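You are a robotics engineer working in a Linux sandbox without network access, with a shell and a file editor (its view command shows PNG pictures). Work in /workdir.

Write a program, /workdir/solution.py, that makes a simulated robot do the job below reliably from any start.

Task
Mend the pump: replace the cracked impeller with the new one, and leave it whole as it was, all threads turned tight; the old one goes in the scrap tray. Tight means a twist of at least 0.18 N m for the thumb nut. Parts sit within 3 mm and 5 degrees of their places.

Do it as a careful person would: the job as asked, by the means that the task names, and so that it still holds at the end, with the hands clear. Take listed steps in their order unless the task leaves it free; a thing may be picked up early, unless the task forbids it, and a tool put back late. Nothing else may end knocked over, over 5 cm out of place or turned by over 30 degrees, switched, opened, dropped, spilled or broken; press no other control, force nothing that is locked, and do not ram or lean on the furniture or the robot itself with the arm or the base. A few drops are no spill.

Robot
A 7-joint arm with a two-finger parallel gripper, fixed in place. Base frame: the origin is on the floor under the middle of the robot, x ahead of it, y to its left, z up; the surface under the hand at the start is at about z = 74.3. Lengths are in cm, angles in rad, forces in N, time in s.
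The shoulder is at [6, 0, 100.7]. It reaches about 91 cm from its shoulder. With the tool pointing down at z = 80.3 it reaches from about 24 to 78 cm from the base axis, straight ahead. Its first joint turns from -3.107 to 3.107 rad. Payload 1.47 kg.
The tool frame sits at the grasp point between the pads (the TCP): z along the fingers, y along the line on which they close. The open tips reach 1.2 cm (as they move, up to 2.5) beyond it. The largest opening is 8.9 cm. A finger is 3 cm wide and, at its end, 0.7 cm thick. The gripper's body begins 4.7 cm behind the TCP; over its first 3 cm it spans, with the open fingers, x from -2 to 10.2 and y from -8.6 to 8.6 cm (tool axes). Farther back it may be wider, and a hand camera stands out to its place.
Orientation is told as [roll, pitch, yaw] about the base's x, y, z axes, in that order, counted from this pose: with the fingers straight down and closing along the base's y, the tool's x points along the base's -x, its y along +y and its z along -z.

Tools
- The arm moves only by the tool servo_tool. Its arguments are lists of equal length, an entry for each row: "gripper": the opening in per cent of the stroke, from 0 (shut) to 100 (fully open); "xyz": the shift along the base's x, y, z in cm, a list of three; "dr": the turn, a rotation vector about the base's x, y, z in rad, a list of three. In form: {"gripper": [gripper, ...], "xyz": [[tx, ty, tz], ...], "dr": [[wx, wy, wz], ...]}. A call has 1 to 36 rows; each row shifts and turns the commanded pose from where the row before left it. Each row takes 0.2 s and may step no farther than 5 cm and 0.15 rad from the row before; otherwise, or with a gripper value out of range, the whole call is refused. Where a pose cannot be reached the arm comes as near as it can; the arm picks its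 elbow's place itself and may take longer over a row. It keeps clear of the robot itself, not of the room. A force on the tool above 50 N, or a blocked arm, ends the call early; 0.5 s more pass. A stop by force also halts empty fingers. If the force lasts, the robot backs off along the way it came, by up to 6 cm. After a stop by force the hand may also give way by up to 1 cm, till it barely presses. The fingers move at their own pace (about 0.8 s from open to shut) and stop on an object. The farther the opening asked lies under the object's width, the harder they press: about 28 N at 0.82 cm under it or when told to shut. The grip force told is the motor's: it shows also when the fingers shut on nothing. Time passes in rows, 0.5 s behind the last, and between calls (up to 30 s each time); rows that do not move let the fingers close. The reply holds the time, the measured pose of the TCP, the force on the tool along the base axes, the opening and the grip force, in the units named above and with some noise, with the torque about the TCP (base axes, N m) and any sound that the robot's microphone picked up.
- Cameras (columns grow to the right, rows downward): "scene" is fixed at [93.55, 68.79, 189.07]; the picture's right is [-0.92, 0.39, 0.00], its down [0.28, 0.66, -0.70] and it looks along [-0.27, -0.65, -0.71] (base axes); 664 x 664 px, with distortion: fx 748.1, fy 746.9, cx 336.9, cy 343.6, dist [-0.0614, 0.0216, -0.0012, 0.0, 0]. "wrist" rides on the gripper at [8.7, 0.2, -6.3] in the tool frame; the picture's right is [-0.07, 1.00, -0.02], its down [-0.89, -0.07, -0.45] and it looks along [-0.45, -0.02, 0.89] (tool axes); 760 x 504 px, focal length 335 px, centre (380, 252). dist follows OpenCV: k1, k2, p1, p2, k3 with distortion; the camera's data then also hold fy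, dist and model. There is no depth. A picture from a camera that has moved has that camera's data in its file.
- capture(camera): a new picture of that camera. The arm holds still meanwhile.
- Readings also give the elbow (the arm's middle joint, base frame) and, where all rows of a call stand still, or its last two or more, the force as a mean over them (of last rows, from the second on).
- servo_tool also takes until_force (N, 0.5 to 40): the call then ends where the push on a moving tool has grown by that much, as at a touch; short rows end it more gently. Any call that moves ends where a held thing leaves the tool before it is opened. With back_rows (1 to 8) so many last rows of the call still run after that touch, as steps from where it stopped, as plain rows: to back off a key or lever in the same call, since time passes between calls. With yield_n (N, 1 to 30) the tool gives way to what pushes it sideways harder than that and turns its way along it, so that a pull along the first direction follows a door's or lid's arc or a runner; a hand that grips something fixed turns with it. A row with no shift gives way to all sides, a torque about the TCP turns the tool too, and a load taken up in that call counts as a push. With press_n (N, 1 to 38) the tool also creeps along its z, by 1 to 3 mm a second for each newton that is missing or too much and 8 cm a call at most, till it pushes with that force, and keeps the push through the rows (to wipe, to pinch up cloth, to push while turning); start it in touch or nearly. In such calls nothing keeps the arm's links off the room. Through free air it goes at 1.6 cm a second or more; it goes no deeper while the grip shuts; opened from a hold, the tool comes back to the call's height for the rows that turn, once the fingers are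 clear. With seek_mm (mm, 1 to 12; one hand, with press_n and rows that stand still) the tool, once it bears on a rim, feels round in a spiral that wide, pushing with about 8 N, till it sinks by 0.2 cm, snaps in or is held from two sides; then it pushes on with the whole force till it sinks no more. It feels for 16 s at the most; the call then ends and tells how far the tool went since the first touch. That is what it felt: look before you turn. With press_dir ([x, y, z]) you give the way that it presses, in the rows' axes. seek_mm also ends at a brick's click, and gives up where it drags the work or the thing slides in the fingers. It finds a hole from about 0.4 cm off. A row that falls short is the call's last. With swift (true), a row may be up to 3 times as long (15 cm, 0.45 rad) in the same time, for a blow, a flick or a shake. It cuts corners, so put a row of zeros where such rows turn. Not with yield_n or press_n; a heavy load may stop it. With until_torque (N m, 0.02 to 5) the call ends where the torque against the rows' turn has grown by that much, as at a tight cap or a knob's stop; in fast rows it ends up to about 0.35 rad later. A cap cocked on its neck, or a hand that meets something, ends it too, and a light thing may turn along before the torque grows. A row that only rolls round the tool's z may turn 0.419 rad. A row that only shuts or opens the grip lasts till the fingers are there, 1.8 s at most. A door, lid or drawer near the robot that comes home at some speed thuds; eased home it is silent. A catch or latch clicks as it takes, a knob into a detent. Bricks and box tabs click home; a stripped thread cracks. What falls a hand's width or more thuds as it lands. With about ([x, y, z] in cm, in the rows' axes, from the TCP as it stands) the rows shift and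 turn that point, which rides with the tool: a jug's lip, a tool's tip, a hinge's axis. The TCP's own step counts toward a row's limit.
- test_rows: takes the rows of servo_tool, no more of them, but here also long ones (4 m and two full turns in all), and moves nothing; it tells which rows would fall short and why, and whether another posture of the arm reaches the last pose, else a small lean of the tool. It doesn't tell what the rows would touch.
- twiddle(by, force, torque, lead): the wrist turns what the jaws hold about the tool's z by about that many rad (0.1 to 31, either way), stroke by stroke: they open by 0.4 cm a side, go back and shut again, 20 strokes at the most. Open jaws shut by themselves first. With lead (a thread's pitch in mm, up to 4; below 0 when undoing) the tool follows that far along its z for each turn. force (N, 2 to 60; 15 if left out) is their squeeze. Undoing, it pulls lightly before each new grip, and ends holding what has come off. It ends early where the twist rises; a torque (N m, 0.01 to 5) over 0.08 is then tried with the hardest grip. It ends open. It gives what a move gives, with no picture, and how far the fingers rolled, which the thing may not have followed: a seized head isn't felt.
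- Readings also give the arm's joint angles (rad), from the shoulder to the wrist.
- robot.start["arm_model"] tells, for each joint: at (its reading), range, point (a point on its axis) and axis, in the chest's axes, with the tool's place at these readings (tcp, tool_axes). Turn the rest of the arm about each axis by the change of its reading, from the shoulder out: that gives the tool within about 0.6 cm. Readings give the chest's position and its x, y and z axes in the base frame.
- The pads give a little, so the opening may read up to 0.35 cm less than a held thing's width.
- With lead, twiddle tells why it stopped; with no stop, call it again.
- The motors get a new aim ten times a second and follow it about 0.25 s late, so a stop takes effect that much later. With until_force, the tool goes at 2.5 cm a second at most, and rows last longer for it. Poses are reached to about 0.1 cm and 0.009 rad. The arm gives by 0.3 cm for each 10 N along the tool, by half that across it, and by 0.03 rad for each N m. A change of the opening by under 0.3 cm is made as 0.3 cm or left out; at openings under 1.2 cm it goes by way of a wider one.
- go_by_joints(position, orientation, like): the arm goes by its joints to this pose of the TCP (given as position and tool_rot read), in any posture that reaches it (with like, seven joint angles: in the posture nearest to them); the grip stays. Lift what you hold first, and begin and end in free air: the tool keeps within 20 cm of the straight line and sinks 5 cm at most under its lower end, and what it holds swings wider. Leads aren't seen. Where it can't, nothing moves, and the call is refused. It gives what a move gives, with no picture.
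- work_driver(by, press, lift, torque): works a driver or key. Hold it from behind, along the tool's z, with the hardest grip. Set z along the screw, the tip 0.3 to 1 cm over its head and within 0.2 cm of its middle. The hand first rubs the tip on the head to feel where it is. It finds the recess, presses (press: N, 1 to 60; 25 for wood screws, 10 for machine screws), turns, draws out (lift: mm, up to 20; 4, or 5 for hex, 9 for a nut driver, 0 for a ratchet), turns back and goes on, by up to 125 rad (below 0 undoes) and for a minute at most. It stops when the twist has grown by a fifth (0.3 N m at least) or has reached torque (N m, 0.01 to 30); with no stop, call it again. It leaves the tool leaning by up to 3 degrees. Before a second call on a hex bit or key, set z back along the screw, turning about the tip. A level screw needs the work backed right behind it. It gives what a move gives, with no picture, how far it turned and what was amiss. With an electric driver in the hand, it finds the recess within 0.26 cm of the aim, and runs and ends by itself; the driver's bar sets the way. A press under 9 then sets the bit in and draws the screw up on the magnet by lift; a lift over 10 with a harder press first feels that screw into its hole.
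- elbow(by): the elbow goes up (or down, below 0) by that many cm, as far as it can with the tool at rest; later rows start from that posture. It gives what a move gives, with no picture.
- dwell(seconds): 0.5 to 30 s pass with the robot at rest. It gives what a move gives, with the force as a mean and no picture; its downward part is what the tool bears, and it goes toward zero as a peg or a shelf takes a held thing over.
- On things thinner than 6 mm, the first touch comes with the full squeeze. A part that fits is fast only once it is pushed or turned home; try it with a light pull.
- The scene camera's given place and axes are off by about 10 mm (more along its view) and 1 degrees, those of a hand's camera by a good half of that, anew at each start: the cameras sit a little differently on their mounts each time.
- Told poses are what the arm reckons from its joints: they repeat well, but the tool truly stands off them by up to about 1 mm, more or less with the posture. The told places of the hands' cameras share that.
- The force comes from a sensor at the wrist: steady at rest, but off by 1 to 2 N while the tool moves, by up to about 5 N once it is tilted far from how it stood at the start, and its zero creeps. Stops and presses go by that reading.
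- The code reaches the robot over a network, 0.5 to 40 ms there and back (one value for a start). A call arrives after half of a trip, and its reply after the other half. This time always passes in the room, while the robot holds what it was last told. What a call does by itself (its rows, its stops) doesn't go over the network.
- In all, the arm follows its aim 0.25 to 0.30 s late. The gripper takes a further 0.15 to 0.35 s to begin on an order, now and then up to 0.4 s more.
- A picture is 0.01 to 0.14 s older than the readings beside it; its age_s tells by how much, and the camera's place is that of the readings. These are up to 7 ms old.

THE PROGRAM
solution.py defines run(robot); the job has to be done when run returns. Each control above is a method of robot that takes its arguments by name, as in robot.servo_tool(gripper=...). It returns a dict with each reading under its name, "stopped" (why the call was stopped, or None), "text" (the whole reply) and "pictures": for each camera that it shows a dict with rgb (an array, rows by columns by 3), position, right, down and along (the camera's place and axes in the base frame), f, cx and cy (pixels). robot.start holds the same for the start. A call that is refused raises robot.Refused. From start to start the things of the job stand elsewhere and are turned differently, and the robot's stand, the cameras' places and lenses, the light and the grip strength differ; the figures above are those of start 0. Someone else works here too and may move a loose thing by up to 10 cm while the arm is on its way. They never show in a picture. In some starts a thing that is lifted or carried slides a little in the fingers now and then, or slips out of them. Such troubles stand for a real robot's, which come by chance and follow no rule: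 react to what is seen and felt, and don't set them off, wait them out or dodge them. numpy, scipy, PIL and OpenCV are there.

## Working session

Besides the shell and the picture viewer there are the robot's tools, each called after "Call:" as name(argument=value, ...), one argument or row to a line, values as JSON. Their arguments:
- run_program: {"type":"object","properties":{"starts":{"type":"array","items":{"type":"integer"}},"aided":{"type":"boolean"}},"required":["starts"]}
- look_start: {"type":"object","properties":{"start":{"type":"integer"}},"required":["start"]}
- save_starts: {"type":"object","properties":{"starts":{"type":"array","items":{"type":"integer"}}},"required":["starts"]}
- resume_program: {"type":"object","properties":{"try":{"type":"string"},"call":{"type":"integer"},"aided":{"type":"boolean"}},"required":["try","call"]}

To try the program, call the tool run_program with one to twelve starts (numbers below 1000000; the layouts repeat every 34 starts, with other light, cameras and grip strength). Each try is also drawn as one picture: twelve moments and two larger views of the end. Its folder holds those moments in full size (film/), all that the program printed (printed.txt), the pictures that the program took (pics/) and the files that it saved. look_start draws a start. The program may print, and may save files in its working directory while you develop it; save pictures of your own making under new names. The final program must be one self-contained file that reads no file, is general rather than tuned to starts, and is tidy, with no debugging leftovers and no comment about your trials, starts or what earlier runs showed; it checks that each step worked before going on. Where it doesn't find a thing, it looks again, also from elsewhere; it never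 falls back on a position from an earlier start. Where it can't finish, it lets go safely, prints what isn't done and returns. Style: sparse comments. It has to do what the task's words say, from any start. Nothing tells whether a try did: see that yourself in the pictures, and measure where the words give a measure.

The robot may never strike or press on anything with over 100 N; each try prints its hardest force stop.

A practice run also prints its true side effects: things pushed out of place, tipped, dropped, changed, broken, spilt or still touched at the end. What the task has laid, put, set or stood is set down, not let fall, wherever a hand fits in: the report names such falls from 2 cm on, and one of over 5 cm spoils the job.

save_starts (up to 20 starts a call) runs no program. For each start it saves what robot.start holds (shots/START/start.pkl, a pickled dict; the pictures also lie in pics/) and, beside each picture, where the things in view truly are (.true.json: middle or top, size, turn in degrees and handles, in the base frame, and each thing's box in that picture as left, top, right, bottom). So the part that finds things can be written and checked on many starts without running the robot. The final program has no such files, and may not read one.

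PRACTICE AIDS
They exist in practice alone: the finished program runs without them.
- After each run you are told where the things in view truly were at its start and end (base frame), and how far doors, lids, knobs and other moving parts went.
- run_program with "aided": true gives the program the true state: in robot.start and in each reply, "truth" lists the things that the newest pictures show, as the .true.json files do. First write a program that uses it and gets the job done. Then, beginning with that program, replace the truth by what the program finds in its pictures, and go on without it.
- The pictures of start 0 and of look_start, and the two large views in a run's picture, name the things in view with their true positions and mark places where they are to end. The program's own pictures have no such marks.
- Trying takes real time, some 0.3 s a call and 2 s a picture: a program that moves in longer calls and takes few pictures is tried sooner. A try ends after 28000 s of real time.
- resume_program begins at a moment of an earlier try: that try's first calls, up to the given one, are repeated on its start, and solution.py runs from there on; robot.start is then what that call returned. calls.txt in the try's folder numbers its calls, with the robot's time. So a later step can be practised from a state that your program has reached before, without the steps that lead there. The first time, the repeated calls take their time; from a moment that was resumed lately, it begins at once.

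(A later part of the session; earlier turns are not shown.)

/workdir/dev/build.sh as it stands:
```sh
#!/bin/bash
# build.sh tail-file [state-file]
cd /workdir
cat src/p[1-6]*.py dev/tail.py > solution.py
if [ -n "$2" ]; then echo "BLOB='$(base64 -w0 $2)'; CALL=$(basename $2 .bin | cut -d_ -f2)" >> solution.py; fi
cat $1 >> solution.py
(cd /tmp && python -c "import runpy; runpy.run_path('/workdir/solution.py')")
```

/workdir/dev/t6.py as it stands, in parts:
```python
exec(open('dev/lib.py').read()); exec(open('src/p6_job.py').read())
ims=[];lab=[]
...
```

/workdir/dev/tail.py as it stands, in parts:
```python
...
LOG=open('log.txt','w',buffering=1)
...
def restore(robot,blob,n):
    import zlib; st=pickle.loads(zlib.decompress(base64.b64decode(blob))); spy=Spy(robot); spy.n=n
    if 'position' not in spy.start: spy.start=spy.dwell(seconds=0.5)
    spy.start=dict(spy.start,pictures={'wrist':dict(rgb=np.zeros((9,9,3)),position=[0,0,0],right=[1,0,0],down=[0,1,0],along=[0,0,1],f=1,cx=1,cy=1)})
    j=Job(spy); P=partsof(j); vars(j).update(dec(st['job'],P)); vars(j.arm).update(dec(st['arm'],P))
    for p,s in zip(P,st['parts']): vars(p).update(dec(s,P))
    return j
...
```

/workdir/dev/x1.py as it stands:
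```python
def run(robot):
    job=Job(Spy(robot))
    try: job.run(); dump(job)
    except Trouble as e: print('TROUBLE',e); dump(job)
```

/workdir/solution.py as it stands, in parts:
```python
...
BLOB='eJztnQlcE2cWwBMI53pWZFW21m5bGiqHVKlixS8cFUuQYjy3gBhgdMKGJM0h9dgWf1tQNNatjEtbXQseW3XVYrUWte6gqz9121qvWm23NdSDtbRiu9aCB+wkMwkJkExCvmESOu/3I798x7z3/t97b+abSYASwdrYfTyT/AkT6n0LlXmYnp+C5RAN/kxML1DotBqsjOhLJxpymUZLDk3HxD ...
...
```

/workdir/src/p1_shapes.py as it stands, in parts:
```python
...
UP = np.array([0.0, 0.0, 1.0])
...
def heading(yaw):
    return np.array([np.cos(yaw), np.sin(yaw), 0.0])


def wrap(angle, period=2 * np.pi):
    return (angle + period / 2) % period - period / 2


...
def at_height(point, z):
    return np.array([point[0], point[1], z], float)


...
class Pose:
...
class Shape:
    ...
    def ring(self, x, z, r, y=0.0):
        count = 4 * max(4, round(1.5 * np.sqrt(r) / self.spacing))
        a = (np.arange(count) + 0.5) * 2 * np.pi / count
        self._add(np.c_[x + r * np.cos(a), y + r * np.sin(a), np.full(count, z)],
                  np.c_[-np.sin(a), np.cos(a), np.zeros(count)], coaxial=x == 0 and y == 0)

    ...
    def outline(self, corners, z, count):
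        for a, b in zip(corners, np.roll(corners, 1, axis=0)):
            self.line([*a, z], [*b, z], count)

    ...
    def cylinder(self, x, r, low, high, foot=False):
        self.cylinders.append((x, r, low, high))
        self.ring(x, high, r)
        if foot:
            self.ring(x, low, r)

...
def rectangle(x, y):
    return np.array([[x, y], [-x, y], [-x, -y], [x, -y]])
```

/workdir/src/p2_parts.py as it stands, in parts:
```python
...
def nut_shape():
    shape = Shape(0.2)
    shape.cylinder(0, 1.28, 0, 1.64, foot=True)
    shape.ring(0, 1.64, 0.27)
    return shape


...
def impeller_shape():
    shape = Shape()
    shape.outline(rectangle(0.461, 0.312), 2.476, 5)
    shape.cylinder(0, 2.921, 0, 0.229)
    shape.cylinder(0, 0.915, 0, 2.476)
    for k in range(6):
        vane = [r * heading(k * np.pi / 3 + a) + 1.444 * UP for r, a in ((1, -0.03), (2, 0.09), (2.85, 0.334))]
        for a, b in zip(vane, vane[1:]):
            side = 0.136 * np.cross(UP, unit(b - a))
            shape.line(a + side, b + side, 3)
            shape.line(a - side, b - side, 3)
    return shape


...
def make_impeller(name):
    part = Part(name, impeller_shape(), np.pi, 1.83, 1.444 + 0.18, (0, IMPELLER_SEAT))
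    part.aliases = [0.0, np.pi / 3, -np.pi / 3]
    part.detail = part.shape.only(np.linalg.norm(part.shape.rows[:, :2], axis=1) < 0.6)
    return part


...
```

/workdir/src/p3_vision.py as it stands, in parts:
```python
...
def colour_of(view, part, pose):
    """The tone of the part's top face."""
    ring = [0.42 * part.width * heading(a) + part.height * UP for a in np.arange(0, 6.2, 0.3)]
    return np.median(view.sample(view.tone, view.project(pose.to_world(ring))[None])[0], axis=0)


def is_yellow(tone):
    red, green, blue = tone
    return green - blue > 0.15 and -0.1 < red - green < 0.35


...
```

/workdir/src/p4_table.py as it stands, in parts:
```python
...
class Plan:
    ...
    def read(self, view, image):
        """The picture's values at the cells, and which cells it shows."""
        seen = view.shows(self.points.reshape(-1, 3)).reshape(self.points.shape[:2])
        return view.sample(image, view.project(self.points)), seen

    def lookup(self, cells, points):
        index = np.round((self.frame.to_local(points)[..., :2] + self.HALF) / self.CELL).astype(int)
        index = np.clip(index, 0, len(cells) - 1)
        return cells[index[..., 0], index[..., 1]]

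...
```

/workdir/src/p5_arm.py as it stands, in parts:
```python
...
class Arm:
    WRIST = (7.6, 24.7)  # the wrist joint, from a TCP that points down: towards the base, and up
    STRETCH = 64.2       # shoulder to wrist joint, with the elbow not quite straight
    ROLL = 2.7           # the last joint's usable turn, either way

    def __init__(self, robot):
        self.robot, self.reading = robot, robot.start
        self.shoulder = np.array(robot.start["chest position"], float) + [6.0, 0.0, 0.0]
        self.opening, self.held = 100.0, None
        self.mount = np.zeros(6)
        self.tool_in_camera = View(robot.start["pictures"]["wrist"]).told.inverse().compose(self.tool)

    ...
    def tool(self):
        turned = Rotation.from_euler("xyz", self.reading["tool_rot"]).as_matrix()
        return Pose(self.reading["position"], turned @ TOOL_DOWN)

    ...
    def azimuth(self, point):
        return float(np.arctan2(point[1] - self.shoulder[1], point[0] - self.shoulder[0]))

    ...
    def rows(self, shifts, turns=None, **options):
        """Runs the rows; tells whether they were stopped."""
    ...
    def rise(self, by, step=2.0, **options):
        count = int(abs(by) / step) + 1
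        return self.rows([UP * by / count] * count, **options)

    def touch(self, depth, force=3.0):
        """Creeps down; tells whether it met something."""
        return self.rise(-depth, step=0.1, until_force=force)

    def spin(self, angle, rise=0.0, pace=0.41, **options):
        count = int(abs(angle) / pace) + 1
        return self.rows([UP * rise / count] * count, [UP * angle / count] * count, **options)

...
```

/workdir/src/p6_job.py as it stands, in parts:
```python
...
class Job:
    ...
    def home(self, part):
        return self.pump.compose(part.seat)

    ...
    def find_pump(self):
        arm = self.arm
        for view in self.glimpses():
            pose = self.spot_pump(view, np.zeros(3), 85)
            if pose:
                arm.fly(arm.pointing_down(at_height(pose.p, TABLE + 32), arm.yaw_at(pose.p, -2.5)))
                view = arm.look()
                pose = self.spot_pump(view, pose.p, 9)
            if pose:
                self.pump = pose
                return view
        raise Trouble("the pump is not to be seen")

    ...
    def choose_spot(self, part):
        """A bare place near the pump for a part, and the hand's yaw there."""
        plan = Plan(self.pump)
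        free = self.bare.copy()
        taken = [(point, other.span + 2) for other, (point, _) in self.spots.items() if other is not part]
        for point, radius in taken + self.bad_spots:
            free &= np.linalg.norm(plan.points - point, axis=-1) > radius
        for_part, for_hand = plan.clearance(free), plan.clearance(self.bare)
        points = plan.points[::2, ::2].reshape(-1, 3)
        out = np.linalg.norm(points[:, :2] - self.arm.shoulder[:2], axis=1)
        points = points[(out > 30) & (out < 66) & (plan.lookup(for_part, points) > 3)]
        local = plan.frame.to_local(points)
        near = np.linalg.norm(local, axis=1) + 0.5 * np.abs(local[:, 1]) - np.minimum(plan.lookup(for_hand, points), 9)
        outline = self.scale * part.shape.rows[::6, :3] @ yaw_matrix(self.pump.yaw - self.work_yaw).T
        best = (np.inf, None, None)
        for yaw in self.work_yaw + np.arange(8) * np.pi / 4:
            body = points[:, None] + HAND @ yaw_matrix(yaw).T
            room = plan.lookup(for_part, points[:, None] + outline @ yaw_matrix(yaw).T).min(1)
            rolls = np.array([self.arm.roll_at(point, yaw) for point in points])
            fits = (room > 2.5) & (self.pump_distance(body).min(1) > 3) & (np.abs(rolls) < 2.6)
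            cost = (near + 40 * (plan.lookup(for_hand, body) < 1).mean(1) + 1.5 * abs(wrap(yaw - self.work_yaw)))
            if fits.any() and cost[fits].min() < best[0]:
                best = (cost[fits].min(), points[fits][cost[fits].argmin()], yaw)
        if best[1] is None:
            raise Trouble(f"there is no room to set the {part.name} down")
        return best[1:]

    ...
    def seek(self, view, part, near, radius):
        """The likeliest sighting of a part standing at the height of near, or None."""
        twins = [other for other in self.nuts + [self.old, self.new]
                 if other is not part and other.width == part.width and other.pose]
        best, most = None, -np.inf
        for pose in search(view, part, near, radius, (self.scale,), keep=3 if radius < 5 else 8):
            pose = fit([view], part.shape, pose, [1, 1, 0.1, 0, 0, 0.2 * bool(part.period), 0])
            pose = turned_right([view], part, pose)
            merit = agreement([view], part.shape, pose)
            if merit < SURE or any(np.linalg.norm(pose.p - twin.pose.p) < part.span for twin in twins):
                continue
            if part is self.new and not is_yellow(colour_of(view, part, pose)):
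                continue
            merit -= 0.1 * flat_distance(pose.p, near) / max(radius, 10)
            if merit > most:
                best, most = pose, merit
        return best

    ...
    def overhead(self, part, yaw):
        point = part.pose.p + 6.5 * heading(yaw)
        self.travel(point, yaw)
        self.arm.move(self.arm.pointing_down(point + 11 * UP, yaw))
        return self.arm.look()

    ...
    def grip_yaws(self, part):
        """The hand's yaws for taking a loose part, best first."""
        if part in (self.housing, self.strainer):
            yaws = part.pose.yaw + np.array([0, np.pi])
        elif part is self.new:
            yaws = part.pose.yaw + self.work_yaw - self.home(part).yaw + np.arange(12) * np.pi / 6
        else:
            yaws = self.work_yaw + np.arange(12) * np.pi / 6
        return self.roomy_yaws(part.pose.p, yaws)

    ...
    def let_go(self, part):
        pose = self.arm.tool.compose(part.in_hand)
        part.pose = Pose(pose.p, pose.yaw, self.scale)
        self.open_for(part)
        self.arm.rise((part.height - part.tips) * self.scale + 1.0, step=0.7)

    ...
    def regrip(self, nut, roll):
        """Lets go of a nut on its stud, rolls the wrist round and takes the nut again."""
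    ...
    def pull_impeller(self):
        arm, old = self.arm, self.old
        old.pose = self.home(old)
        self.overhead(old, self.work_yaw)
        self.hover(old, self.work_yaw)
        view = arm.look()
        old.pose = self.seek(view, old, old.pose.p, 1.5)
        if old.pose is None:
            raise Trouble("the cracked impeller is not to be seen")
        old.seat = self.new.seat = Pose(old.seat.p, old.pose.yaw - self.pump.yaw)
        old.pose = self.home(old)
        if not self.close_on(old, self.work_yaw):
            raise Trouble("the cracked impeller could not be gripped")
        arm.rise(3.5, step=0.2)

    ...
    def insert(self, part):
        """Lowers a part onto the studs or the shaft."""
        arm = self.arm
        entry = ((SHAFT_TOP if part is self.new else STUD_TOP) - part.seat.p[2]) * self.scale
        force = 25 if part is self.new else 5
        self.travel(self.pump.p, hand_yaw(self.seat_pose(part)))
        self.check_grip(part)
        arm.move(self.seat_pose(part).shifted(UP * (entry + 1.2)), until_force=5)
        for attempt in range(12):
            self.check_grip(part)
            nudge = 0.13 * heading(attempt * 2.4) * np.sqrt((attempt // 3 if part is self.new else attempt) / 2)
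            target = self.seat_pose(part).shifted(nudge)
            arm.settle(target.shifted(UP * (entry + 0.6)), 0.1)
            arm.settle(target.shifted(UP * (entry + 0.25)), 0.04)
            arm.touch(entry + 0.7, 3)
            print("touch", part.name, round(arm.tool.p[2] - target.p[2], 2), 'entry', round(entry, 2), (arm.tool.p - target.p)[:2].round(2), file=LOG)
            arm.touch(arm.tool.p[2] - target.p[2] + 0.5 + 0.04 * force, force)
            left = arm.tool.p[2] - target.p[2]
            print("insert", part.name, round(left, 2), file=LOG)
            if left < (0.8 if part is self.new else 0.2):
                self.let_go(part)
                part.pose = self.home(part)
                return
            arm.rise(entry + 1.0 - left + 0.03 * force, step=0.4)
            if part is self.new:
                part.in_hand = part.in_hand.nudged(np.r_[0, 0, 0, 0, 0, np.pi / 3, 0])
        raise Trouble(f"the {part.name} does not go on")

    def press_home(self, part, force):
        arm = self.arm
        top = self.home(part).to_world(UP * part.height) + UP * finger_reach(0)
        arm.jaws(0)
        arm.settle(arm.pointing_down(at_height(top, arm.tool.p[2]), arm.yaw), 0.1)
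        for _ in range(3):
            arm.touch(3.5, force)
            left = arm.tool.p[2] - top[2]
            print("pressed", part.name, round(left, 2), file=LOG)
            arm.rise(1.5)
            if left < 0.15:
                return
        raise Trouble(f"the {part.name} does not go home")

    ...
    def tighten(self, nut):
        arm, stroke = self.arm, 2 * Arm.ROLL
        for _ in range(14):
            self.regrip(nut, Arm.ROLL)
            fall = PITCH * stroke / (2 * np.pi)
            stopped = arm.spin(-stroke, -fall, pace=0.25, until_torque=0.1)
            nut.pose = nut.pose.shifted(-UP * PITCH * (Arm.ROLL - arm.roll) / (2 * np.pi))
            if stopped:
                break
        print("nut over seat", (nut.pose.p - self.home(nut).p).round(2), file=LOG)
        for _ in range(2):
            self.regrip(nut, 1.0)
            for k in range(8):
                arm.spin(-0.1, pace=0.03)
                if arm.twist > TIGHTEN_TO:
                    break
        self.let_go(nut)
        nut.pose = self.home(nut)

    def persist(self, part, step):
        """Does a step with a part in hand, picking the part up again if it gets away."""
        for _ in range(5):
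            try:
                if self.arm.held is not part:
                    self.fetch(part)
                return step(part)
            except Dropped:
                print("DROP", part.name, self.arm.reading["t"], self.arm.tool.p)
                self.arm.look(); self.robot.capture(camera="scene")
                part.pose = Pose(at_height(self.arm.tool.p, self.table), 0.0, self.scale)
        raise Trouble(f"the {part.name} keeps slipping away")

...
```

```bash
cd /workdir; python - <<'E'
s=open('src/p2_parts.py').read()
s=s.replace('''    shape.cylinder(0, 1.28, 0, 1.64, foot=True)
    shape.ring(0, 1.64, 0.27)''','''    shape.cylinder(0, 1.29, 0.65, 1.61, foot=True)
    shape.ring(0, 1.61, 0.302)''')
s=s.replace('''    shape.outline(rectangle(0.461, 0.312), 2.476, 5)
    shape.cylinder(0, 2.921, 0, 0.229)
    shape.cylinder(0, 0.915, 0, 2.476)''','''    shape.outline(rectangle(0.461, 0.327), 2.63, 5)
    shape.cylinder(0, 2.895, 0, 0.305, foot=True)
    shape.cylinder(0, 0.905, 0, 2.53)
    shape.cylinder(0, 0.808, 0, 2.63)''')
s=s.replace("+ 1.444 * UP for r, a in ((1, -0.03), (2, 0.09), (2.85, 0.334))]","+ 1.53 * UP for r, a in ((1, -0.018), (1.96, 0.083), (2.85, 0.333))]").replace("0.136 * np.cross","0.13 * np.cross").replace("1.444 + 0.18","1.53 + 0.14")
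open('src/p2_parts.py','w').write(s)
s=open('src/p5_arm.py').read()
s=s.replace('''        """Creeps down; tells whether it met something."""
        return self.rise(-depth, step=0.1, until_force=force)''','''        """Creeps down till it pushes with this force, and eases off; tells whether the force came."""
        height = self.tool.p[2]
        if self.rise(-depth, step=max(0.1, depth / 35), until_force=force):
            return True
        if self.tool.p[2] > height - depth + 0.2:
            self.rise(self.tool.p[2] - height + depth)
        return False''')
open('src/p5_arm.py','w').write(s)
s=open('src/p6_job.py').read()
s=s.replace('''- np.minimum(plan.lookup(for_hand, points), 9)
''','''- np.minimum(plan.lookup(for_hand, points), 9)
        near -= 60 * plan.lookup(ndimage.gaussian_filter(self.bare.astype(float), 12 / plan.CELL), points)
''')
s=s.replace('''            if part is self.new:
                self.overhead(part, yaw)
''','''            if part is self.new:
                seen = part.pose = self.seek(self.overhead(part, yaw), part, seen.p, 2) or seen
''')
s=s.replace('''            if pose:
                part.pose = pose
                if part in (self.housing''','''            if pose:
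                if part is self.new:
                    pose = Pose(pose.p, seen.yaw + wrap(pose.yaw - seen.yaw, np.pi / 3), pose.scale)
                part.pose = pose
                if part in (self.housing''')
s=s.replace("force = 25 if part is self.new else 5","force = 38 if part is self.new else 5")
s=s.replace("arm.touch(arm.tool.p[2] - target.p[2] + 0.5 + 0.04 * force, force)","arm.touch(arm.tool.p[2] - target.p[2] + 0.5 + 0.08 * force, force)")
s=s.replace("if left < (0.8 if part is self.new else 0.2):","if left < (entry - 0.75 if part is self.new else 0.28):")
s=s.replace("arm.touch(3.5, force)\n","arm.touch(2.5 + 0.1 * force, force)\n")
s=s.replace("arm.rise(3.5, step=0.2)","arm.rise(1.0, step=0.2); arm.rise(.7, step=0.2); arm.rise(.7, step=0.2); arm.rise(.7, step=0.2); arm.rise(2, step=0.2)")
i=s.index('''        for _ in range(2):
            self.regrip(nut, 1.0)'''); j=s.index('    def persist')
s=s[:i]+'''        for torque in (0.27, 0.27, 0.27):
            self.regrip(nut, 1.5)
            print("tight", arm.spin(-3.4, pace=0.1, until_torque=torque), round(1.5 - arm.roll, 2), file=LOG)
        self.let_go(nut)
        nut.pose = self.home(nut)
        self.press_home(nut, 3)

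'''+s[j:]
s=s.replace("if left < 0.15:","if left < 0.25:")
s=s.replace('''            if part is self.new and not is_yellow(colour_of(view, part, pose)):
                continue''','''            if part is self.new and not is_yellow(colour_of(view, part, pose)):
                continue
            if part in self.nuts and not np.all(np.diff(colour_of(view, part, pose)) < 0.02):
                continue''')
open('src/p6_job.py','w').write(s)
E
dev/build.sh dev/x1.py
```

```text
(no output)
```

Call:
run_program(
  starts=[1,2,3,5,6,7,8,9,13,25],
  aided=true,
)

```text
start 1: the program ran to its end; ended at 962 s after 466 calls; force stops 0; side effects: none; picture: runs/017_start1/film.png
truly, at the start (base frame, cm): new impeller middle [22.3, -37.0, 74.9], turned -13.0 degrees; pump housing middle [49.6, -23.8, 87.1], turned -121.0 degrees; pump strainer middle [51.4, -24.9, 88.8], turned -121.0 degrees; thumb nut middle [54.6, -19.7, 88.8], turned -121.0 degrees; thumb nut middle [48.2, -30.1, 88.8], turned -121.0 degrees; sump scrap top [38.6, -42.0, 74.1], turned -27.0 degrees; scrap tray middle [38.6, -42.0, 75.0], turned -27.0 degrees
truly, at the end (base frame, cm): pump housing middle [49.6, -23.8, 87.1], turned -121.0 degrees; pump strainer middle [51.5, -24.8, 88.8], turned 59.0 degrees; thumb nut middle [54.6, -19.7, 88.8], turned 130.0 degrees; thumb nut middle [48.2, -30.1, 88.8], turned -80.0 degrees; cracked impeller middle [38.5, -42.1, 75.3], turned -92.0 degrees; sump scrap top [38.6, -42.0, 74.1], turned -27.0 degrees; scrap tray middle [38.6, -42.0, 75.0], turned -27.0 degrees; leaflet middle [78.5, -20.7, 86.8], turned -113.0 degrees
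DROP thumb nut 177.2 [66.54  5.64 88.81]
DROP thumb nut 646.4 [66.7   5.71 92.18]

start 2: the program ran to its end; ended at 826 s after 405 calls; force stops 0; side effects: none; picture: runs/017_start2/film.png
truly, at the start (base frame, cm): new impeller middle [12.0, -47.8, 75.7], turned 136.0 degrees; pump housing middle [37.1, -45.2, 88.0], turned -142.0 degrees; pump strainer middle [38.4, -46.9, 89.8], turned -142.0 degrees; thumb nut middle [43.3, -43.1, 89.7], turned -142.0 degrees; thumb nut middle [33.5, -50.7, 89.7], turned -142.0 degrees; sump scrap top [17.4, -62.4, 74.9], turned -128.0 degrees; scrap tray middle [17.4, -62.4, 75.7], turned -128.0 degrees
truly, at the end (base frame, cm): pump housing middle [37.1, -45.3, 88.0], turned -142.0 degrees; pump strainer middle [38.5, -46.9, 89.8], turned -142.0 degrees; thumb nut middle [43.3, -43.1, 89.7], turned -61.0 degrees; thumb nut middle [33.5, -50.7, 89.7], turned -52.0 degrees; cracked impeller middle [17.5, -62.3, 76.1], turned 68.0 degrees; sump scrap top [17.4, -62.4, 74.9], turned -128.0 degrees; scrap tray middle [17.4, -62.4, 75.7], turned -128.0 degrees; leaflet middle [69.4, -46.0, 86.8], turned -133.0 degrees

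start 3: the program ran to its end; ended at 426 s after 212 calls; force stops 0; side effects: none; picture: runs/017_start3/film.png
truly, at the start (base frame, cm): new impeller middle [12.1, -43.9, 74.4], turned -79.0 degrees; pump housing middle [41.2, -42.1, 87.1], turned -146.0 degrees; pump strainer middle [42.4, -43.9, 88.8], turned -146.0 degrees; thumb nut middle [47.7, -40.4, 88.8], turned -146.0 degrees; thumb nut middle [37.1, -47.5, 88.8], turned -146.0 degrees; sump scrap top [24.7, -56.8, 73.5], turned -168.0 degrees
truly, at the end (base frame, cm): new impeller middle [12.1, -43.9, 74.4], turned -79.0 degrees; pump housing middle [57.5, -28.6, 74.9], turned -146.0 degrees; pump strainer middle [44.5, -21.7, 74.5], turned -146.0 degrees; cracked impeller middle [42.4, -43.9, 86.8], turned -146.0 degrees; sump scrap top [24.7, -56.8, 73.5], turned -168.0 degrees; scrap tray middle [24.7, -56.8, 74.4], turned -168.0 degrees; leaflet middle [81.3, -47.4, 85.4], turned -138.0 degrees
DROP thumb nut 295.2 [ 66.68 -19.06  89.17]
TROUBLE the cracked impeller slipped from the fingers

start 5: the program ran to its end; ended at 402 s after 191 calls; force stops 0; side effects: none; picture: runs/017_start5/film.png
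truly, at the start (base frame, cm): new impeller middle [61.4, -23.4, 75.4], turned 44.0 degrees; pump housing middle [50.6, -35.0, 87.6], turned -133.0 degrees; pump strainer middle [52.1, -36.5, 89.3], turned -133.0 degrees; thumb nut middle [56.3, -32.0, 89.3], turned -133.0 degrees; thumb nut middle [47.9, -41.0, 89.3], turned -133.0 degrees; sump scrap top [32.2, -36.6, 74.5], turned -129.0 degrees
truly, at the end (base frame, cm): new impeller middle [61.4, -23.4, 75.4], turned 44.0 degrees; pump housing middle [68.3, -12.0, 75.9], turned -133.0 degrees; pump strainer middle [41.3, -55.2, 75.4], turned -178.0 degrees; thumb nut middle [55.2, -17.4, 74.9], turned 151.0 degrees; thumb nut middle [56.4, -10.3, 74.9], turned 119.0 degrees; cracked impeller middle [52.2, -36.5, 88.5], turned -133.0 degrees; sump scrap top [32.2, -36.6, 74.5], turned -129.0 degrees; scrap tray middle [32.2, -36.6, 75.4], turned -129.0 degrees; leaflet middle [81.9, -43.1, 86.8], turned -141.0 degrees
TROUBLE the cracked impeller slipped from the fingers

start 6: the program ran to its end; ended at 783 s after 385 calls; force stops 0; side effects: none; picture: runs/017_start6/film.png
truly, at the start (base frame, cm): new impeller middle [40.7, -32.2, 76.3], turned 99.0 degrees; pump housing middle [53.2, -25.4, 88.9], turned -120.0 degrees; pump strainer middle [55.1, -26.5, 90.7], turned -120.0 degrees; thumb nut middle [58.4, -21.0, 90.7], turned -120.0 degrees; thumb nut middle [51.9, -32.0, 90.7], turned -120.0 degrees; sump scrap top [50.5, -46.5, 75.4], turned -138.0 degrees; scrap tray middle [50.5, -46.5, 76.2], turned -138.0 degrees
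truly, at the end (base frame, cm): pump housing middle [53.3, -25.4, 88.9], turned -120.0 degrees; pump strainer middle [55.1, -26.6, 90.7], turned -121.0 degrees; thumb nut middle [58.4, -21.0, 90.7], turned 12.0 degrees; thumb nut middle [38.4, -43.4, 75.8], turned 9.0 degrees; cracked impeller middle [50.3, -46.7, 76.6], turned 1.0 degrees; sump scrap top [50.5, -46.5, 75.4], turned -138.0 degrees; scrap tray middle [50.5, -46.5, 76.2], turned -138.0 degrees; leaflet middle [86.7, -24.5, 87.9], turned -111.0 degrees
TROUBLE a thumb nut is not on its stud

start 7: the program ran to its end; ended at 449 s after 215 calls; force stops 0; side effects: none; picture: runs/017_start7/film.png
truly, at the start (base frame, cm): new impeller middle [31.7, -38.4, 74.7], turned 54.0 degrees; pump housing middle [51.9, -43.6, 87.8], turned -132.0 degrees; pump strainer middle [53.6, -45.1, 89.6], turned -132.0 degrees; thumb nut middle [58.0, -40.2, 89.5], turned -132.0 degrees; thumb nut middle [49.2, -50.0, 89.5], turned -132.0 degrees; sump scrap top [36.8, -59.5, 73.7], turned 48.0 degrees
truly, at the end (base frame, cm): new impeller middle [53.7, -45.2, 88.0], turned 48.0 degrees; pump housing middle [64.1, -23.7, 75.2], turned -131.0 degrees; pump strainer middle [49.3, -22.8, 74.7], turned -132.0 degrees; thumb nut middle [69.9, -11.6, 74.2], turned 37.0 degrees; thumb nut middle [61.4, -12.2, 74.2], turned 49.0 degrees; cracked impeller middle [36.8, -59.4, 75.1], turned -101.0 degrees; sump scrap top [36.8, -59.5, 73.7], turned 48.0 degrees; leaflet middle [80.1, -47.3, 86.5], turned -133.0 degrees; scrap tray middle [36.8, -59.5, 74.6], turned 48.0 degrees
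TROUBLE the new impeller does not go home

start 8: the program ran to its end; ended at 781 s after 385 calls; force stops 0; side effects: none; picture: runs/017_start8/film.png
truly, at the start (base frame, cm): new impeller middle [37.7, -36.3, 75.1], turned -86.0 degrees; pump housing middle [54.6, -41.4, 88.4], turned -141.0 degrees; pump strainer middle [56.1, -43.2, 90.2], turned -141.0 degrees; thumb nut middle [61.2, -39.0, 90.2], turned -141.0 degrees; thumb nut middle [51.0, -47.4, 90.2], turned -141.0 degrees; sump scrap top [38.7, -54.7, 74.1], turned -162.0 degrees
truly, at the end (base frame, cm): pump housing middle [54.7, -41.5, 88.4], turned -141.0 degrees; pump strainer middle [56.1, -43.2, 90.2], turned -141.0 degrees; thumb nut middle [61.2, -39.0, 90.2], turned -98.0 degrees; thumb nut middle [51.0, -47.4, 90.2], turned -39.0 degrees; cracked impeller middle [38.3, -54.9, 75.5], turned 9.0 degrees; sump scrap top [38.7, -54.7, 74.2], turned -162.0 degrees; scrap tray middle [38.7, -54.7, 75.0], turned -162.0 degrees; leaflet middle [83.6, -50.4, 86.6], turned -136.0 degrees

start 9: the program ran to its end; ended at 935 s after 460 calls; force stops 0; side effects: none; picture: runs/017_start9/film.png
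truly, at the start (base frame, cm): new impeller middle [26.2, -23.0, 75.6], turned 137.0 degrees; pump housing middle [44.4, -31.5, 88.3], turned -130.0 degrees; pump strainer middle [46.1, -32.9, 90.1], turned -130.0 degrees; thumb nut middle [50.2, -28.0, 90.0], turned -130.0 degrees; thumb nut middle [42.1, -37.8, 90.0], turned -130.0 degrees; sump scrap top [32.3, -50.7, 74.7], turned 33.0 degrees
truly, at the end (base frame, cm): pump housing middle [44.5, -31.5, 88.3], turned -130.0 degrees; pump strainer middle [46.2, -32.9, 90.1], turned -130.0 degrees; thumb nut middle [50.2, -28.0, 90.0], turned 27.0 degrees; thumb nut middle [42.1, -37.8, 90.0], turned 31.0 degrees; cracked impeller middle [32.2, -50.8, 76.0], turned -130.0 degrees; sump scrap top [32.3, -50.7, 74.7], turned 33.0 degrees; scrap tray middle [32.3, -50.7, 75.6], turned 33.0 degrees; leaflet middle [75.0, -34.7, 87.6], turned -135.0 degrees

start 13: the program ran to its end; ended at 518 s after 244 calls; force stops 0; side effects: none; picture: runs/017_start13/film.png
truly, at the start (base frame, cm): new impeller middle [21.0, -47.9, 76.3], turned -78.0 degrees; pump housing middle [45.0, -38.8, 90.1], turned -138.0 degrees; pump strainer middle [46.7, -40.6, 92.1], turned -138.0 degrees; thumb nut middle [51.8, -36.0, 92.0], turned -138.0 degrees; thumb nut middle [41.5, -45.3, 92.0], turned -138.0 degrees; sump scrap top [36.1, -52.9, 76.1], turned 106.0 degrees; scrap tray middle [36.1, -52.9, 76.9], turned 106.0 degrees
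truly, at the end (base frame, cm): new impeller middle [46.7, -40.7, 90.3], turned -138.0 degrees; pump housing middle [56.0, -18.0, 76.9], turned -137.0 degrees; pump strainer middle [39.8, -21.3, 76.4], turned -90.0 degrees; thumb nut middle [69.9, -12.7, 75.8], turned 98.0 degrees; thumb nut middle [23.5, -36.1, 75.8], turned 67.0 degrees; cracked impeller middle [35.8, -53.1, 77.4], turned 14.0 degrees; sump scrap top [36.1, -52.9, 76.1], turned 106.0 degrees; scrap tray middle [36.1, -52.9, 76.9], turned 106.0 degrees; leaflet middle [81.9, -28.8, 87.4], turned -133.0 degrees
TROUBLE the new impeller does not go home

start 25: the program ran to its end; ended at 865 s after 435 calls; force stops 0; side effects: none; picture: runs/017_start25/film.png
truly, at the start (base frame, cm): new impeller middle [43.5, -49.8, 74.4], turned -6.0 degrees; pump housing middle [57.0, -31.9, 86.2], turned -128.0 degrees; pump strainer middle [58.6, -33.2, 87.9], turned -128.0 degrees; thumb nut middle [62.2, -28.5, 87.8], turned -128.0 degrees; thumb nut middle [55.0, -37.9, 87.8], turned -128.0 degrees; sump scrap top [54.9, -58.9, 73.6], turned -114.0 degrees
truly, at the end (base frame, cm): pump housing middle [57.0, -31.9, 86.2], turned -128.0 degrees; pump strainer middle [58.6, -33.3, 87.9], turned -128.0 degrees; thumb nut middle [62.2, -28.5, 87.8], turned -19.0 degrees; thumb nut middle [55.0, -37.9, 87.8], turned -58.0 degrees; cracked impeller middle [54.5, -58.9, 74.8], turned -98.0 degrees; sump scrap top [54.9, -58.9, 73.6], turned -114.0 degrees; scrap tray middle [54.9, -58.9, 74.4], turned -114.0 degrees; leaflet middle [93.6, -26.6, 85.5], turned -134.0 degrees
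```

```bash
cd /workdir; short(){ sed -E 's/ r \[[^]]*\]//; s/ q3,7 [-0-9.]+ [-0-9.]+//; s/ t [0-9.]+//; s/servo //; s/stopped in row ([0-9]+): the force on the tool/ST\1/' | cut -c1-170; }; for s in 3 5; do echo == $s; tail -6 runs/017_start$s/log.txt | short; done;  for s in 7 13; do echo == $s; grep -B5 "^> scrap" runs/017_start$s/log.txt | short; sed -n '/^touch new/,$p' runs/017_start$s/log.txt | short | grep -v "^  #[0-9]* [12] "; done; echo == 6; tail -7 runs/017_start6/log.txt | short
```

```text
== 3
  #207 2 [-0.11, -0.01, 0.02, 0.01]  p [42.3, -43.79, 90.98] F [-0.2, -0.4, 0.1] T 0.01 gap 3.33 0.0 
  #208 6 [0.05, -0.05, -1.31, -0.0] {'_force': 4} p [42.34, -43.86, 89.73] F [-0.6, -0.1, 0.1] T 0.01 gap 3.33 0.1 
  #209 1 [0.0, 0.0, 0.0, 0.0]  p [42.35, -43.93, 89.74] F [1.0, -2.1, 0.3] T 0.0 gap 1.78 27.9 
  #210 6 [0.0, 0.0, 1.0, 0.0]  p [42.34, -43.92, 89.75] F [5.6, -6.9, -14.9] T 0.0 gap 1.78 27.5 
  #211 4 [0.0, 0.0, 0.7, 0.0]  p [42.31, -43.89, 89.82] F [9.0, -11.1, -24.3] T 0.01 gap 1.78 28.0 
  #212 4 [0.0, 0.0, 0.7, 0.0]  p [42.31, -43.86, 92.23] F [-0.7, -0.4, 0.2] T 0.0 gap 0.0 22.3 ['stopped in row 4: the held thing left the tool; the commande']
== 5
  #186 2 [0.05, -0.03, -0.0, 0.0]  p [52.22, -36.58, 90.14] F [0.6, -0.1, 0.0] T 0.01 gap 3.29 0.0 
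  #187 2 [-0.04, 0.09, 0.01, 0.0]  p [52.17, -36.45, 90.13] F [0.9, -0.2, 0.0] T 0.01 gap 3.29 0.0 
  #188 1 [0.0, 0.0, 0.0, 0.0]  p [52.17, -36.45, 90.14] F [0.9, -0.4, 0.3] T 0.02 gap 1.73 27.8 
  #189 6 [0.0, 0.0, 1.0, 0.0]  p [52.15, -36.44, 90.16] F [6.7, -4.9, -14.9] T 0.02 gap 1.73 27.7 
  #190 4 [0.0, 0.0, 0.7, 0.0]  p [52.12, -36.42, 90.59] F [7.7, -6.2, -19.1] T 0.02 gap 1.77 27.9 
  #191 4 [0.0, 0.0, 0.7, 0.0]  p [52.15, -36.46, 92.62] F [0.4, -0.3, 0.1] T 0.01 gap 0.0 22.5 ['stopped in row 4: the held thing left the tool; the commande']
== 7
  #164 6 [0.0, 0.0, 1.0, 0.0]  p [53.65, -45.14, 90.58] F [4.2, -4.9, -11.6] T 0.01 gap 1.84 28.0 
  #165 4 [0.0, 0.0, 0.7, 0.0]  p [53.64, -45.09, 90.84] F [6.4, -6.8, -17.4] T -0.01 gap 1.84 27.9 
  #166 4 [0.0, 0.0, 0.7, 0.0]  p [53.63, -45.18, 92.93] F [0.1, -0.5, 0.0] T 0.0 gap 1.88 27.9 
  #167 4 [0.0, 0.0, 0.7, 0.0]  p [53.63, -45.15, 93.56] F [-0.4, -0.5, -0.1] T -0.01 gap 1.88 27.7 
  #168 11 [0.0, 0.0, 2.0, 0.0]  p [53.59, -45.11, 95.65] F [0.0, -0.7, -0.2] T 0.0 gap 1.88 27.4 
> scrap cracked impeller @ 168
touch new impeller 1.35 entry 1.66 [-0.02  0.02]
  #206 36 [0.0, 0.0, -4.89, 0.0] {'_force': 38} p [53.71, -45.26, 91.15] F [-0.8, 0.0, 2.5] T 0.23 gap 1.76 28.0 ['ST27 changed by as much ']
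insert new impeller 0.72
  #208 3 [0.0, 0.0, 1.98, 0.0]  p [53.59, -45.13, 93.06] F [-0.3, -0.4, -0.1] T 0.0 gap 3.32 0.1 
> press_home new impeller 38 @ 208
  #210 36 [0.0, 0.0, -6.3, 0.0] {'_force': 38} p [53.7, -45.23, 92.1] F [-0.9, 0.5, 2.6] T 0.01 gap 0.0 20.2 ['ST23 changed by as much ']
pressed new impeller 0.71
  #212 36 [0.0, 0.0, -6.3, 0.0] {'_force': 38} p [53.63, -45.16, 92.07] F [-1.2, 0.5, 3.0] T 0.0 gap 0.0 20.3 ['ST25 changed by as much ']
pressed new impeller 0.68
  #214 36 [0.0, 0.0, -6.3, 0.0] {'_force': 38} p [53.63, -45.13, 92.06] F [-1.0, 0.4, 2.9] T 0.0 gap 0.0 20.1 ['ST25 changed by as much ']
pressed new impeller 0.67
== 13
  #196 6 [0.0, 0.0, 1.0, 0.0]  p [46.61, -40.6, 92.72] F [5.3, -5.0, -15.1] T 0.01 gap 1.95 27.5 
  #197 4 [0.0, 0.0, 0.7, 0.0]  p [46.57, -40.58, 93.32] F [4.1, -4.8, -16.5] T 0.01 gap 1.95 28.4 
  #198 4 [0.0, 0.0, 0.7, 0.0]  p [46.66, -40.65, 95.17] F [0.2, 0.0, 0.1] T 0.01 gap 1.95 28.2 
  #199 4 [0.0, 0.0, 0.7, 0.0]  p [46.63, -40.62, 95.9] F [0.2, -0.2, 0.0] T 0.01 gap 1.95 28.0 
  #200 11 [0.0, 0.0, 2.0, 0.0]  p [46.62, -40.6, 97.78] F [0.3, 0.1, 0.0] T 0.0 gap 1.95 28.5 
> scrap cracked impeller @ 200
touch new impeller 1.43 entry 1.75 [0.01 0.02]
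  #234 36 [0.0, 0.0, -4.97, 0.0] {'_force': 38} p [46.81, -40.65, 93.21] F [-2.9, 1.8, 3.1] T -0.02 gap 1.89 27.7 ['ST25 changed by as much ']
insert new impeller 0.61
  #236 3 [0.0, 0.0, 2.04, 0.0]  p [46.83, -40.68, 95.18] F [0.1, -0.5, 0.2] T 0.0 gap 3.49 0.1 
> press_home new impeller 38 @ 236
  #239 36 [0.0, 0.0, -6.3, 0.0] {'_force': 38} p [46.64, -40.76, 94.28] F [-1.2, 0.4, 3.9] T 0.01 gap 0.0 22.2 ['ST20 changed by as much ']
pressed new impeller 0.69
  #241 36 [0.0, 0.0, -6.3, 0.0] {'_force': 38} p [46.71, -40.67, 94.24] F [0.0, -0.4, 2.2] T 0.0 gap 0.0 23.0 ['ST23 changed by as much ']
pressed new impeller 0.65
  #243 36 [0.0, 0.0, -6.3, 0.0] {'_force': 38} p [46.72, -40.67, 94.23] F [-1.1, 0.6, 3.8] T 0.01 gap 0.0 22.7 ['ST23 changed by as much ']
pressed new impeller 0.64
== 6
  #380 1 [0.0, 0.0, -0.4, 0.0]  p [52.11, -32.02, 93.19] F [0.1, 0.0, 0.6] T -0.02 gap 2.52 27.5 
> tighten thumb nut @ 380
  #381 1 [0.0, 0.0, 0.0, 0.0]  p [52.11, -32.01, 93.18] F [0.0, -0.3, -0.5] T -0.02 gap 3.63 0.1 ['heard: thud']
  #382 13 [0.0, 0.0, 0.11, 5.2]  p [52.07, -32.03, 93.28] F [0.3, 0.0, -0.4] T -0.02 gap 3.63 0.0 
  #383 2 [-0.14, 0.08, 0.01, 0.0]  p [51.96, -31.9, 93.29] F [0.0, -0.4, -0.4] T -0.01 gap 3.63 0.2 
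  #384 1 [0.0, 0.0, 0.0, 0.0]  p [51.87, -31.93, 93.29] F [0.1, -0.3, -0.1] T -0.02 gap 0.0 20.8 
  #385 1 [0.0, 0.0, 0.0, 0.0]  p [51.87, -31.93, 93.29] F [0.0, -0.4, -0.1] T -0.02 gap 3.59 0.3 
```

```bash
cd /workdir; for s in 1 2 6 8 9 25; do echo "== $s" $(grep -E "^(touch|insert|pressed|nut|tight )" runs/017_start$s/log.txt | sed -E 's/new impeller/I/; s/housing/H/; s/strainer/S/; s/thumb nut/N/; s/ +/ /g; s/entry/e/' | tr '\n' ';'); done
```

```text
== 1 touch I 1.02 e 1.55 [ 0.07 -0.01];insert I -0.15;pressed I -0.05;touch H -0.02 e 3.41 [ 0.03 -0.05];insert H -0.02;touch S 0.02 e 1.22 [ 0.01 -0.05];insert S 0.02;pressed S 0.01;nut touch [-0.06 0.05 -0.54];nut over seat [ 0. 0. -0.48];tight True 0.11;tight True 0.14;tight True 0.18;pressed N 0.02;nut touch [ 0.01 -0.03 -0.16];nut over seat [ 0. 0. -0.06];tight True 0.37;tight True 0.05;tight True 0.06;pressed N 0.01;
== 2 touch I 1.26 e 1.56 [ 0.03 -0.04];insert I -0.05;pressed I -0.01;touch H 0.03 e 3.45 [ 0.04 -0.08];insert H 0.03;touch S 0.05 e 1.24 [ 0.04 -0.05];insert S 0.03;pressed S 0.03;nut touch [-0.01 -0.02 -0.17];nut over seat [0. 0. 0.01];tight True 0.28;tight True 0.34;tight True 0.39;pressed N 0.04;nut touch [-0. -0.05 -0.2 ];nut over seat [ 0. 0. -0.];tight True 0.49;tight True 0.01;tight True 0.04;pressed N 0.04;
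== 6 touch I 1.01 e 1.61 [ 0.04 -0.05];insert I -0.13;pressed I -0.06;touch H -0.04 e 3.54 [0.04 0.02];insert H -0.04;touch S 0.01 e 1.27 [ 0.03 -0.03];insert S 0.01;pressed S 0.0;nut touch [-0.05 0.12 -0.13];nut touch [ 0.08 -0.04 -0.25];nut over seat [ 0. 0. -0.01];tight True 0.6;tight True 0.11;tight True 0.13;pressed N 0.03;nut touch [ 0.08 -0.08 -0.21];
== 8 touch I 1.34 e 1.68 [ 0.07 -0.04];insert I -0.08;pressed I -0.04;touch H 0.04 e 3.71 [ 0.07 -0.07];insert H 0.03;touch S 0.07 e 1.33 [-0. -0.];insert S 0.07;pressed S -0.01;nut touch [ 0.03 0.03 -0.27];nut over seat [0. 0. 0.04];tight True 0.26;tight True 0.26;tight True 0.24;pressed N 0.02;nut touch [ 0.03 -0.02 -0.34];nut over seat [ 0. 0. -0.02];tight True 0.16;tight True 0.05;tight True 0.04;pressed N 0.01;
== 9 touch I 1.21 e 1.61 [ 0.01 -0.04];insert I -0.18;pressed I -0.03;touch H -0.01 e 3.54 [0.03 0. ];insert H -0.01;touch S 0.09 e 1.27 [0.07 0.04];insert S 0.08;pressed S -0.01;nut touch [-0.05 0.03 0. ];nut over seat [0. 0. 0.06];tight True 0.23;tight True 0.22;tight True 0.23;pressed N 0.04;nut touch [ 0.04 -0.09 -0.07];nut over seat [ 0. 0. -0.02];tight True 0.34;tight True 0.03;tight True 0.41;pressed N 0.01;
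== 25 touch I 1.21 e 1.5 [ 0.04 -0.02];insert I 0.02;pressed I -0.06;touch H 0.05 e 3.3 [ 0.05 -0.02];insert H 0.04;touch S 0.06 e 1.18 [ 0.05 -0.06];insert S 0.06;pressed S 0.01;nut touch [-0.05 0.01 -0.08];nut over seat [ 0. 0. -0.];tight True 0.04;tight True 0.05;tight True 0.09;pressed N 0.04;nut touch [ 0.01 -0. 0.04];nut over seat [ 0. 0. -0.01];tight True 0.04;tight True 0.06;tight True 0.06;pressed N 0.03;
```

```bash
cd /workdir; python - <<'E'
s=open('src/p5_arm.py').read()
s=s.replace('''    def spin(self''','''    def strain(self, travel, force, step=0.25):
        """Pulls straight up (or pushes, for a travel below 0) ever harder, shedding all side load.
        Ends eased off, at that travel or that force; tells how far the tool went."""
        start, zero = self.tool.p, np.array(self.reading["wrist_force"])
        aim, sense = start.copy(), np.sign(travel)
        slant = self.SAG * heading(self.azimuth(start))
        lag = 0.0
        for _ in range(50):
            load = self.reading["wrist_force"] - zero
            if sense * (self.tool.p[2] - start[2]) > abs(travel) or -sense * load[2] > force:
                break
            rise = sense * step * (np.hypot(*load[:2]) < 4)
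            shift = UP * rise + at_height(load, 0) / 35 + slant * (aim[2] - self.tool.p[2] - lag)
            lag = aim[2] - self.tool.p[2]
            aim += shift
            if self.rows(shift):
                aim = self.tool.p
                break
        went = self.tool.p[2] - start[2]
        if abs(aim[2] - self.tool.p[2]) > 0.15:
            self.rows([(self.tool.p - aim) / 2] * 2)
        return went

    def spin(self''')
s=s.replace("    ROLL = 2.7 ","    SAG = 0.3            # how far the tool gives outward for each cm that a load lifts it\n    ROLL = 2.7 ")
open('src/p5_arm.py','w').write(s)
E
ls runs/017_start3/*.bin runs/017_start7/*.bin | tr '\n' ' '; cat > dev/x2.py <<'E'
def run(robot):
    job=restore(robot,BLOB,209); arm=job.arm
    print(arm.strain(2.0,36))
E
dev/build.sh dev/x2.py runs/017_start3/state_212.bin; cat > dev/short.sh <<'E'
#!/bin/bash
sed -E 's/ r \[[^]]*\]//; s/ q3,7 [-0-9.]+ [-0-9.]+//; s/ t [0-9.]+//; s/servo //; s/stopped in row ([0-9]+): the (force on the tool|torque)[^]]*/ST\1/; s/(gap [0-9.]+) [0-9.]+/\1/; s/, /,/g; s/ +/ /g' | cut -c1-${1:-170}
E
chmod +x dev/short.sh
```

```text
runs/017_start3/state_138.bin runs/017_start3/state_144.bin runs/017_start3/state_158.bin runs/017_start3/state_165.bin runs/017_start3/state_173.bin runs/017_start3/state_180.bin runs/017_start3/state_190.bin runs/017_start3/state_197.bin runs/017_start3/state_20.bin runs/017_start3/state_212.bin runs/017_start3/state_77.bin runs/017_start3/state_84.bin runs/017_start7/state_111.bin runs/017_start7/state_118.bin runs/017_start7/state_127.bin runs/017_start7/state_134.bin runs/017_start7/state_145.bin runs/017_start7/state_152.bin runs/017_start7/state_168.bin runs/017_start7/state_177.bin runs/017_start7/state_195.bin runs/017_start7/state_20.bin runs/017_start7/state_208.bin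 runs/017_start7/state_215.bin runs/017_start7/state_60.bin runs/017_start7/state_67.bin 
```

Call:
resume_program(
  try="017_start3",
  call=209,
)

```text
start 3: the program ran to its end; ended at 429 s after 10 calls; force stops 0; side effects: sump impeller old is still touched; picture: runs/018_start3/film.png
truly, at the start (base frame, cm): new impeller middle [12.1, -43.9, 74.4], turned -79.0 degrees; pump housing middle [41.2, -42.1, 87.1], turned -146.0 degrees; pump strainer middle [42.4, -43.9, 88.8], turned -146.0 degrees; thumb nut middle [47.7, -40.4, 88.8], turned -146.0 degrees; thumb nut middle [37.1, -47.5, 88.8], turned -146.0 degrees; sump scrap top [24.7, -56.8, 73.5], turned -168.0 degrees
truly, at the end (base frame, cm): new impeller middle [12.1, -43.9, 74.4], turned -79.0 degrees; pump housing middle [57.5, -28.6, 74.9], turned -146.0 degrees; pump strainer middle [44.5, -21.7, 74.5], turned -146.0 degrees; cracked impeller middle [42.7, -44.2, 89.1], turned -146.0 degrees; sump scrap top [24.7, -56.8, 73.5], turned -168.0 degrees; scrap tray middle [24.7, -56.8, 74.4], turned -168.0 degrees; leaflet middle [81.3, -47.4, 85.4], turned -138.0 degrees
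2.3700000000000045
```

```bash
cd /workdir; dev/short.sh < runs/018_start3/log.txt; cat > dev/x2.py <<'E'
def run(robot):
    job=restore(robot,BLOB,205); arm=job.arm
    print(arm.strain(-2.0,42,0.35))
E
dev/build.sh dev/x2.py runs/017_start7/state_208.bin
```

```text
 #210 1 [0.0,0.0,0.25,0.0] p [42.34,-43.94,89.74] F [1.8,-3.7,-3.2] T 0.02 gap 1.78 
 #211 1 [0.07,-0.1,0.25,0.0] p [42.35,-43.94,89.74] F [1.3,-3.4,-6.9] T 0.0 gap 1.78 
 #212 1 [0.06,-0.09,0.25,0.0] p [42.36,-43.95,89.74] F [1.9,-2.6,-9.2] T 0.0 gap 1.78 
 #213 1 [0.07,-0.07,0.25,0.0] p [42.37,-43.97,89.74] F [-2.2,1.2,-16.7] T 0.0 gap 1.78 
 #214 1 [-0.04,0.04,0.0,0.0] p [42.37,-43.97,89.74] F [-2.3,1.3,-17.2] T 0.0 gap 1.78 
 #215 1 [-0.09,0.1,0.0,0.0] p [42.37,-43.95,89.82] F [-0.8,-1.0,-18.3] T 0.0 gap 1.78 
 #216 1 [-0.07,0.05,0.25,0.0] p [42.35,-43.93,90.0] F [1.6,-3.5,-20.4] T -0.01 gap 1.78 
 #217 1 [0.03,-0.06,0.25,0.0] p [42.35,-43.92,90.28] F [1.7,-2.1,-19.8] T -0.01 gap 1.78 
 #218 1 [0.01,0.01,0.25,0.0] p [42.68,-44.23,92.11] F [-0.4,-0.8,1.9] T 0.0 gap 1.78 
 #219 2 [0.29,-0.15,0.62,0.0] p [42.66,-44.2,92.13] F [-0.5,-0.4,-0.3] T 0.0 gap 1.78 
```

Call:
resume_program(
  try="017_start7",
  call=205,
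)

```text
start 7: the program ran to its end; ended at 440 s after 17 calls; force stops 0; side effects: sump impeller is still touched; picture: runs/019_start7/film.png
truly, at the start (base frame, cm): new impeller middle [31.7, -38.4, 74.7], turned 54.0 degrees; pump housing middle [51.9, -43.6, 87.8], turned -132.0 degrees; pump strainer middle [53.6, -45.1, 89.6], turned -132.0 degrees; thumb nut middle [58.0, -40.2, 89.5], turned -132.0 degrees; thumb nut middle [49.2, -50.0, 89.5], turned -132.0 degrees; sump scrap top [36.8, -59.5, 73.7], turned 48.0 degrees
truly, at the end (base frame, cm): new impeller middle [53.6, -45.1, 87.4], turned 48.0 degrees; pump housing middle [64.1, -23.7, 75.2], turned -131.0 degrees; pump strainer middle [49.3, -22.8, 74.7], turned -132.0 degrees; thumb nut middle [69.9, -11.6, 74.2], turned 37.0 degrees; thumb nut middle [61.4, -12.2, 74.2], turned 49.0 degrees; cracked impeller middle [36.8, -59.4, 75.1], turned -101.0 degrees; sump scrap top [36.8, -59.5, 73.7], turned 48.0 degrees; leaflet middle [80.1, -47.3, 86.5], turned -133.0 degrees; scrap tray middle [36.8, -59.5, 74.6], turned 48.0 degrees
-1.7399999999999949
```

```bash
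cd /workdir; dev/short.sh < runs/019_start7/log.txt
```

```text
 #206 1 [0.0,0.0,-0.35,0.0] p [53.61,-45.12,91.55] F [-0.1,-0.3,2.4] T 0.0 gap 3.35 
 #207 1 [-0.03,0.03,-0.35,0.0] p [53.63,-45.12,91.51] F [0.6,-0.5,5.3] T 0.01 gap 3.35 
 #208 1 [-0.05,0.06,-0.35,0.0] p [53.62,-45.11,91.34] F [-0.7,0.8,8.4] T 0.01 gap 3.35 
 #209 1 [-0.06,0.07,-0.35,0.0] p [53.61,-45.11,91.16] F [0.2,-0.9,9.7] T 0.0 gap 3.4 
 #210 1 [-0.03,0.02,-0.35,0.0] p [53.62,-45.1,91.15] F [-0.4,0.1,13.5] T 0.01 gap 3.4 
 #211 1 [-0.09,0.08,-0.35,0.0] p [53.58,-45.08,90.97] F [-0.8,0.4,16.0] T 0.02 gap 3.44 
 #212 1 [-0.06,0.06,-0.35,0.0] p [53.57,-45.08,90.95] F [-0.2,0.4,19.0] T 0.01 gap 3.48 
 #213 1 [-0.08,0.09,-0.35,0.0] p [53.49,-45.07,90.26] F [1.9,-2.4,14.7] T 0.01 gap 4.48 
 #214 1 [0.13,-0.13,-0.35,0.0] p [53.54,-45.09,90.16] F [-1.1,1.0,18.9] T 0.0 gap 3.56 
 #215 1 [-0.09,0.09,-0.35,0.0] p [53.5,-45.09,90.24] F [-1.3,1.0,24.0] T -0.02 gap 3.12 
 #216 1 [-0.13,0.13,-0.35,0.0] p [53.45,-45.09,90.24] F [0.3,-2.1,26.3] T 0.0 gap 3.12 
 #217 1 [-0.07,0.02,-0.35,0.0] p [53.45,-45.1,90.23] F [-0.3,-0.7,29.7] T 0.0 gap 3.16 
 #218 1 [-0.09,0.06,-0.35,0.0] p [53.42,-45.11,90.23] F [-0.8,-0.2,34.3] T -0.04 gap 3.2 
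 #219 1 [-0.1,0.08,-0.35,0.0] p [53.37,-45.14,90.21] F [-0.9,-0.8,37.2] T 0.0 gap 3.25 
 #220 1 [-0.1,0.06,-0.35,0.0] p [53.64,-44.88,89.78] F [2.9,0.9,36.3] T -0.03 gap 4.52 
 #221 1 [0.1,0.02,-0.35,0.0] p [53.56,-44.93,90.04] F [-3.0,3.6,43.8] T -0.07 gap 3.6 
 #222 2 [0.71,-0.52,3.86,0.0] p [53.71,-44.85,90.3] F [0.8,-0.3,1.7] T 0.02 gap 3.4 ['stopped in row 2: the held thing left the tool; the commande']
```

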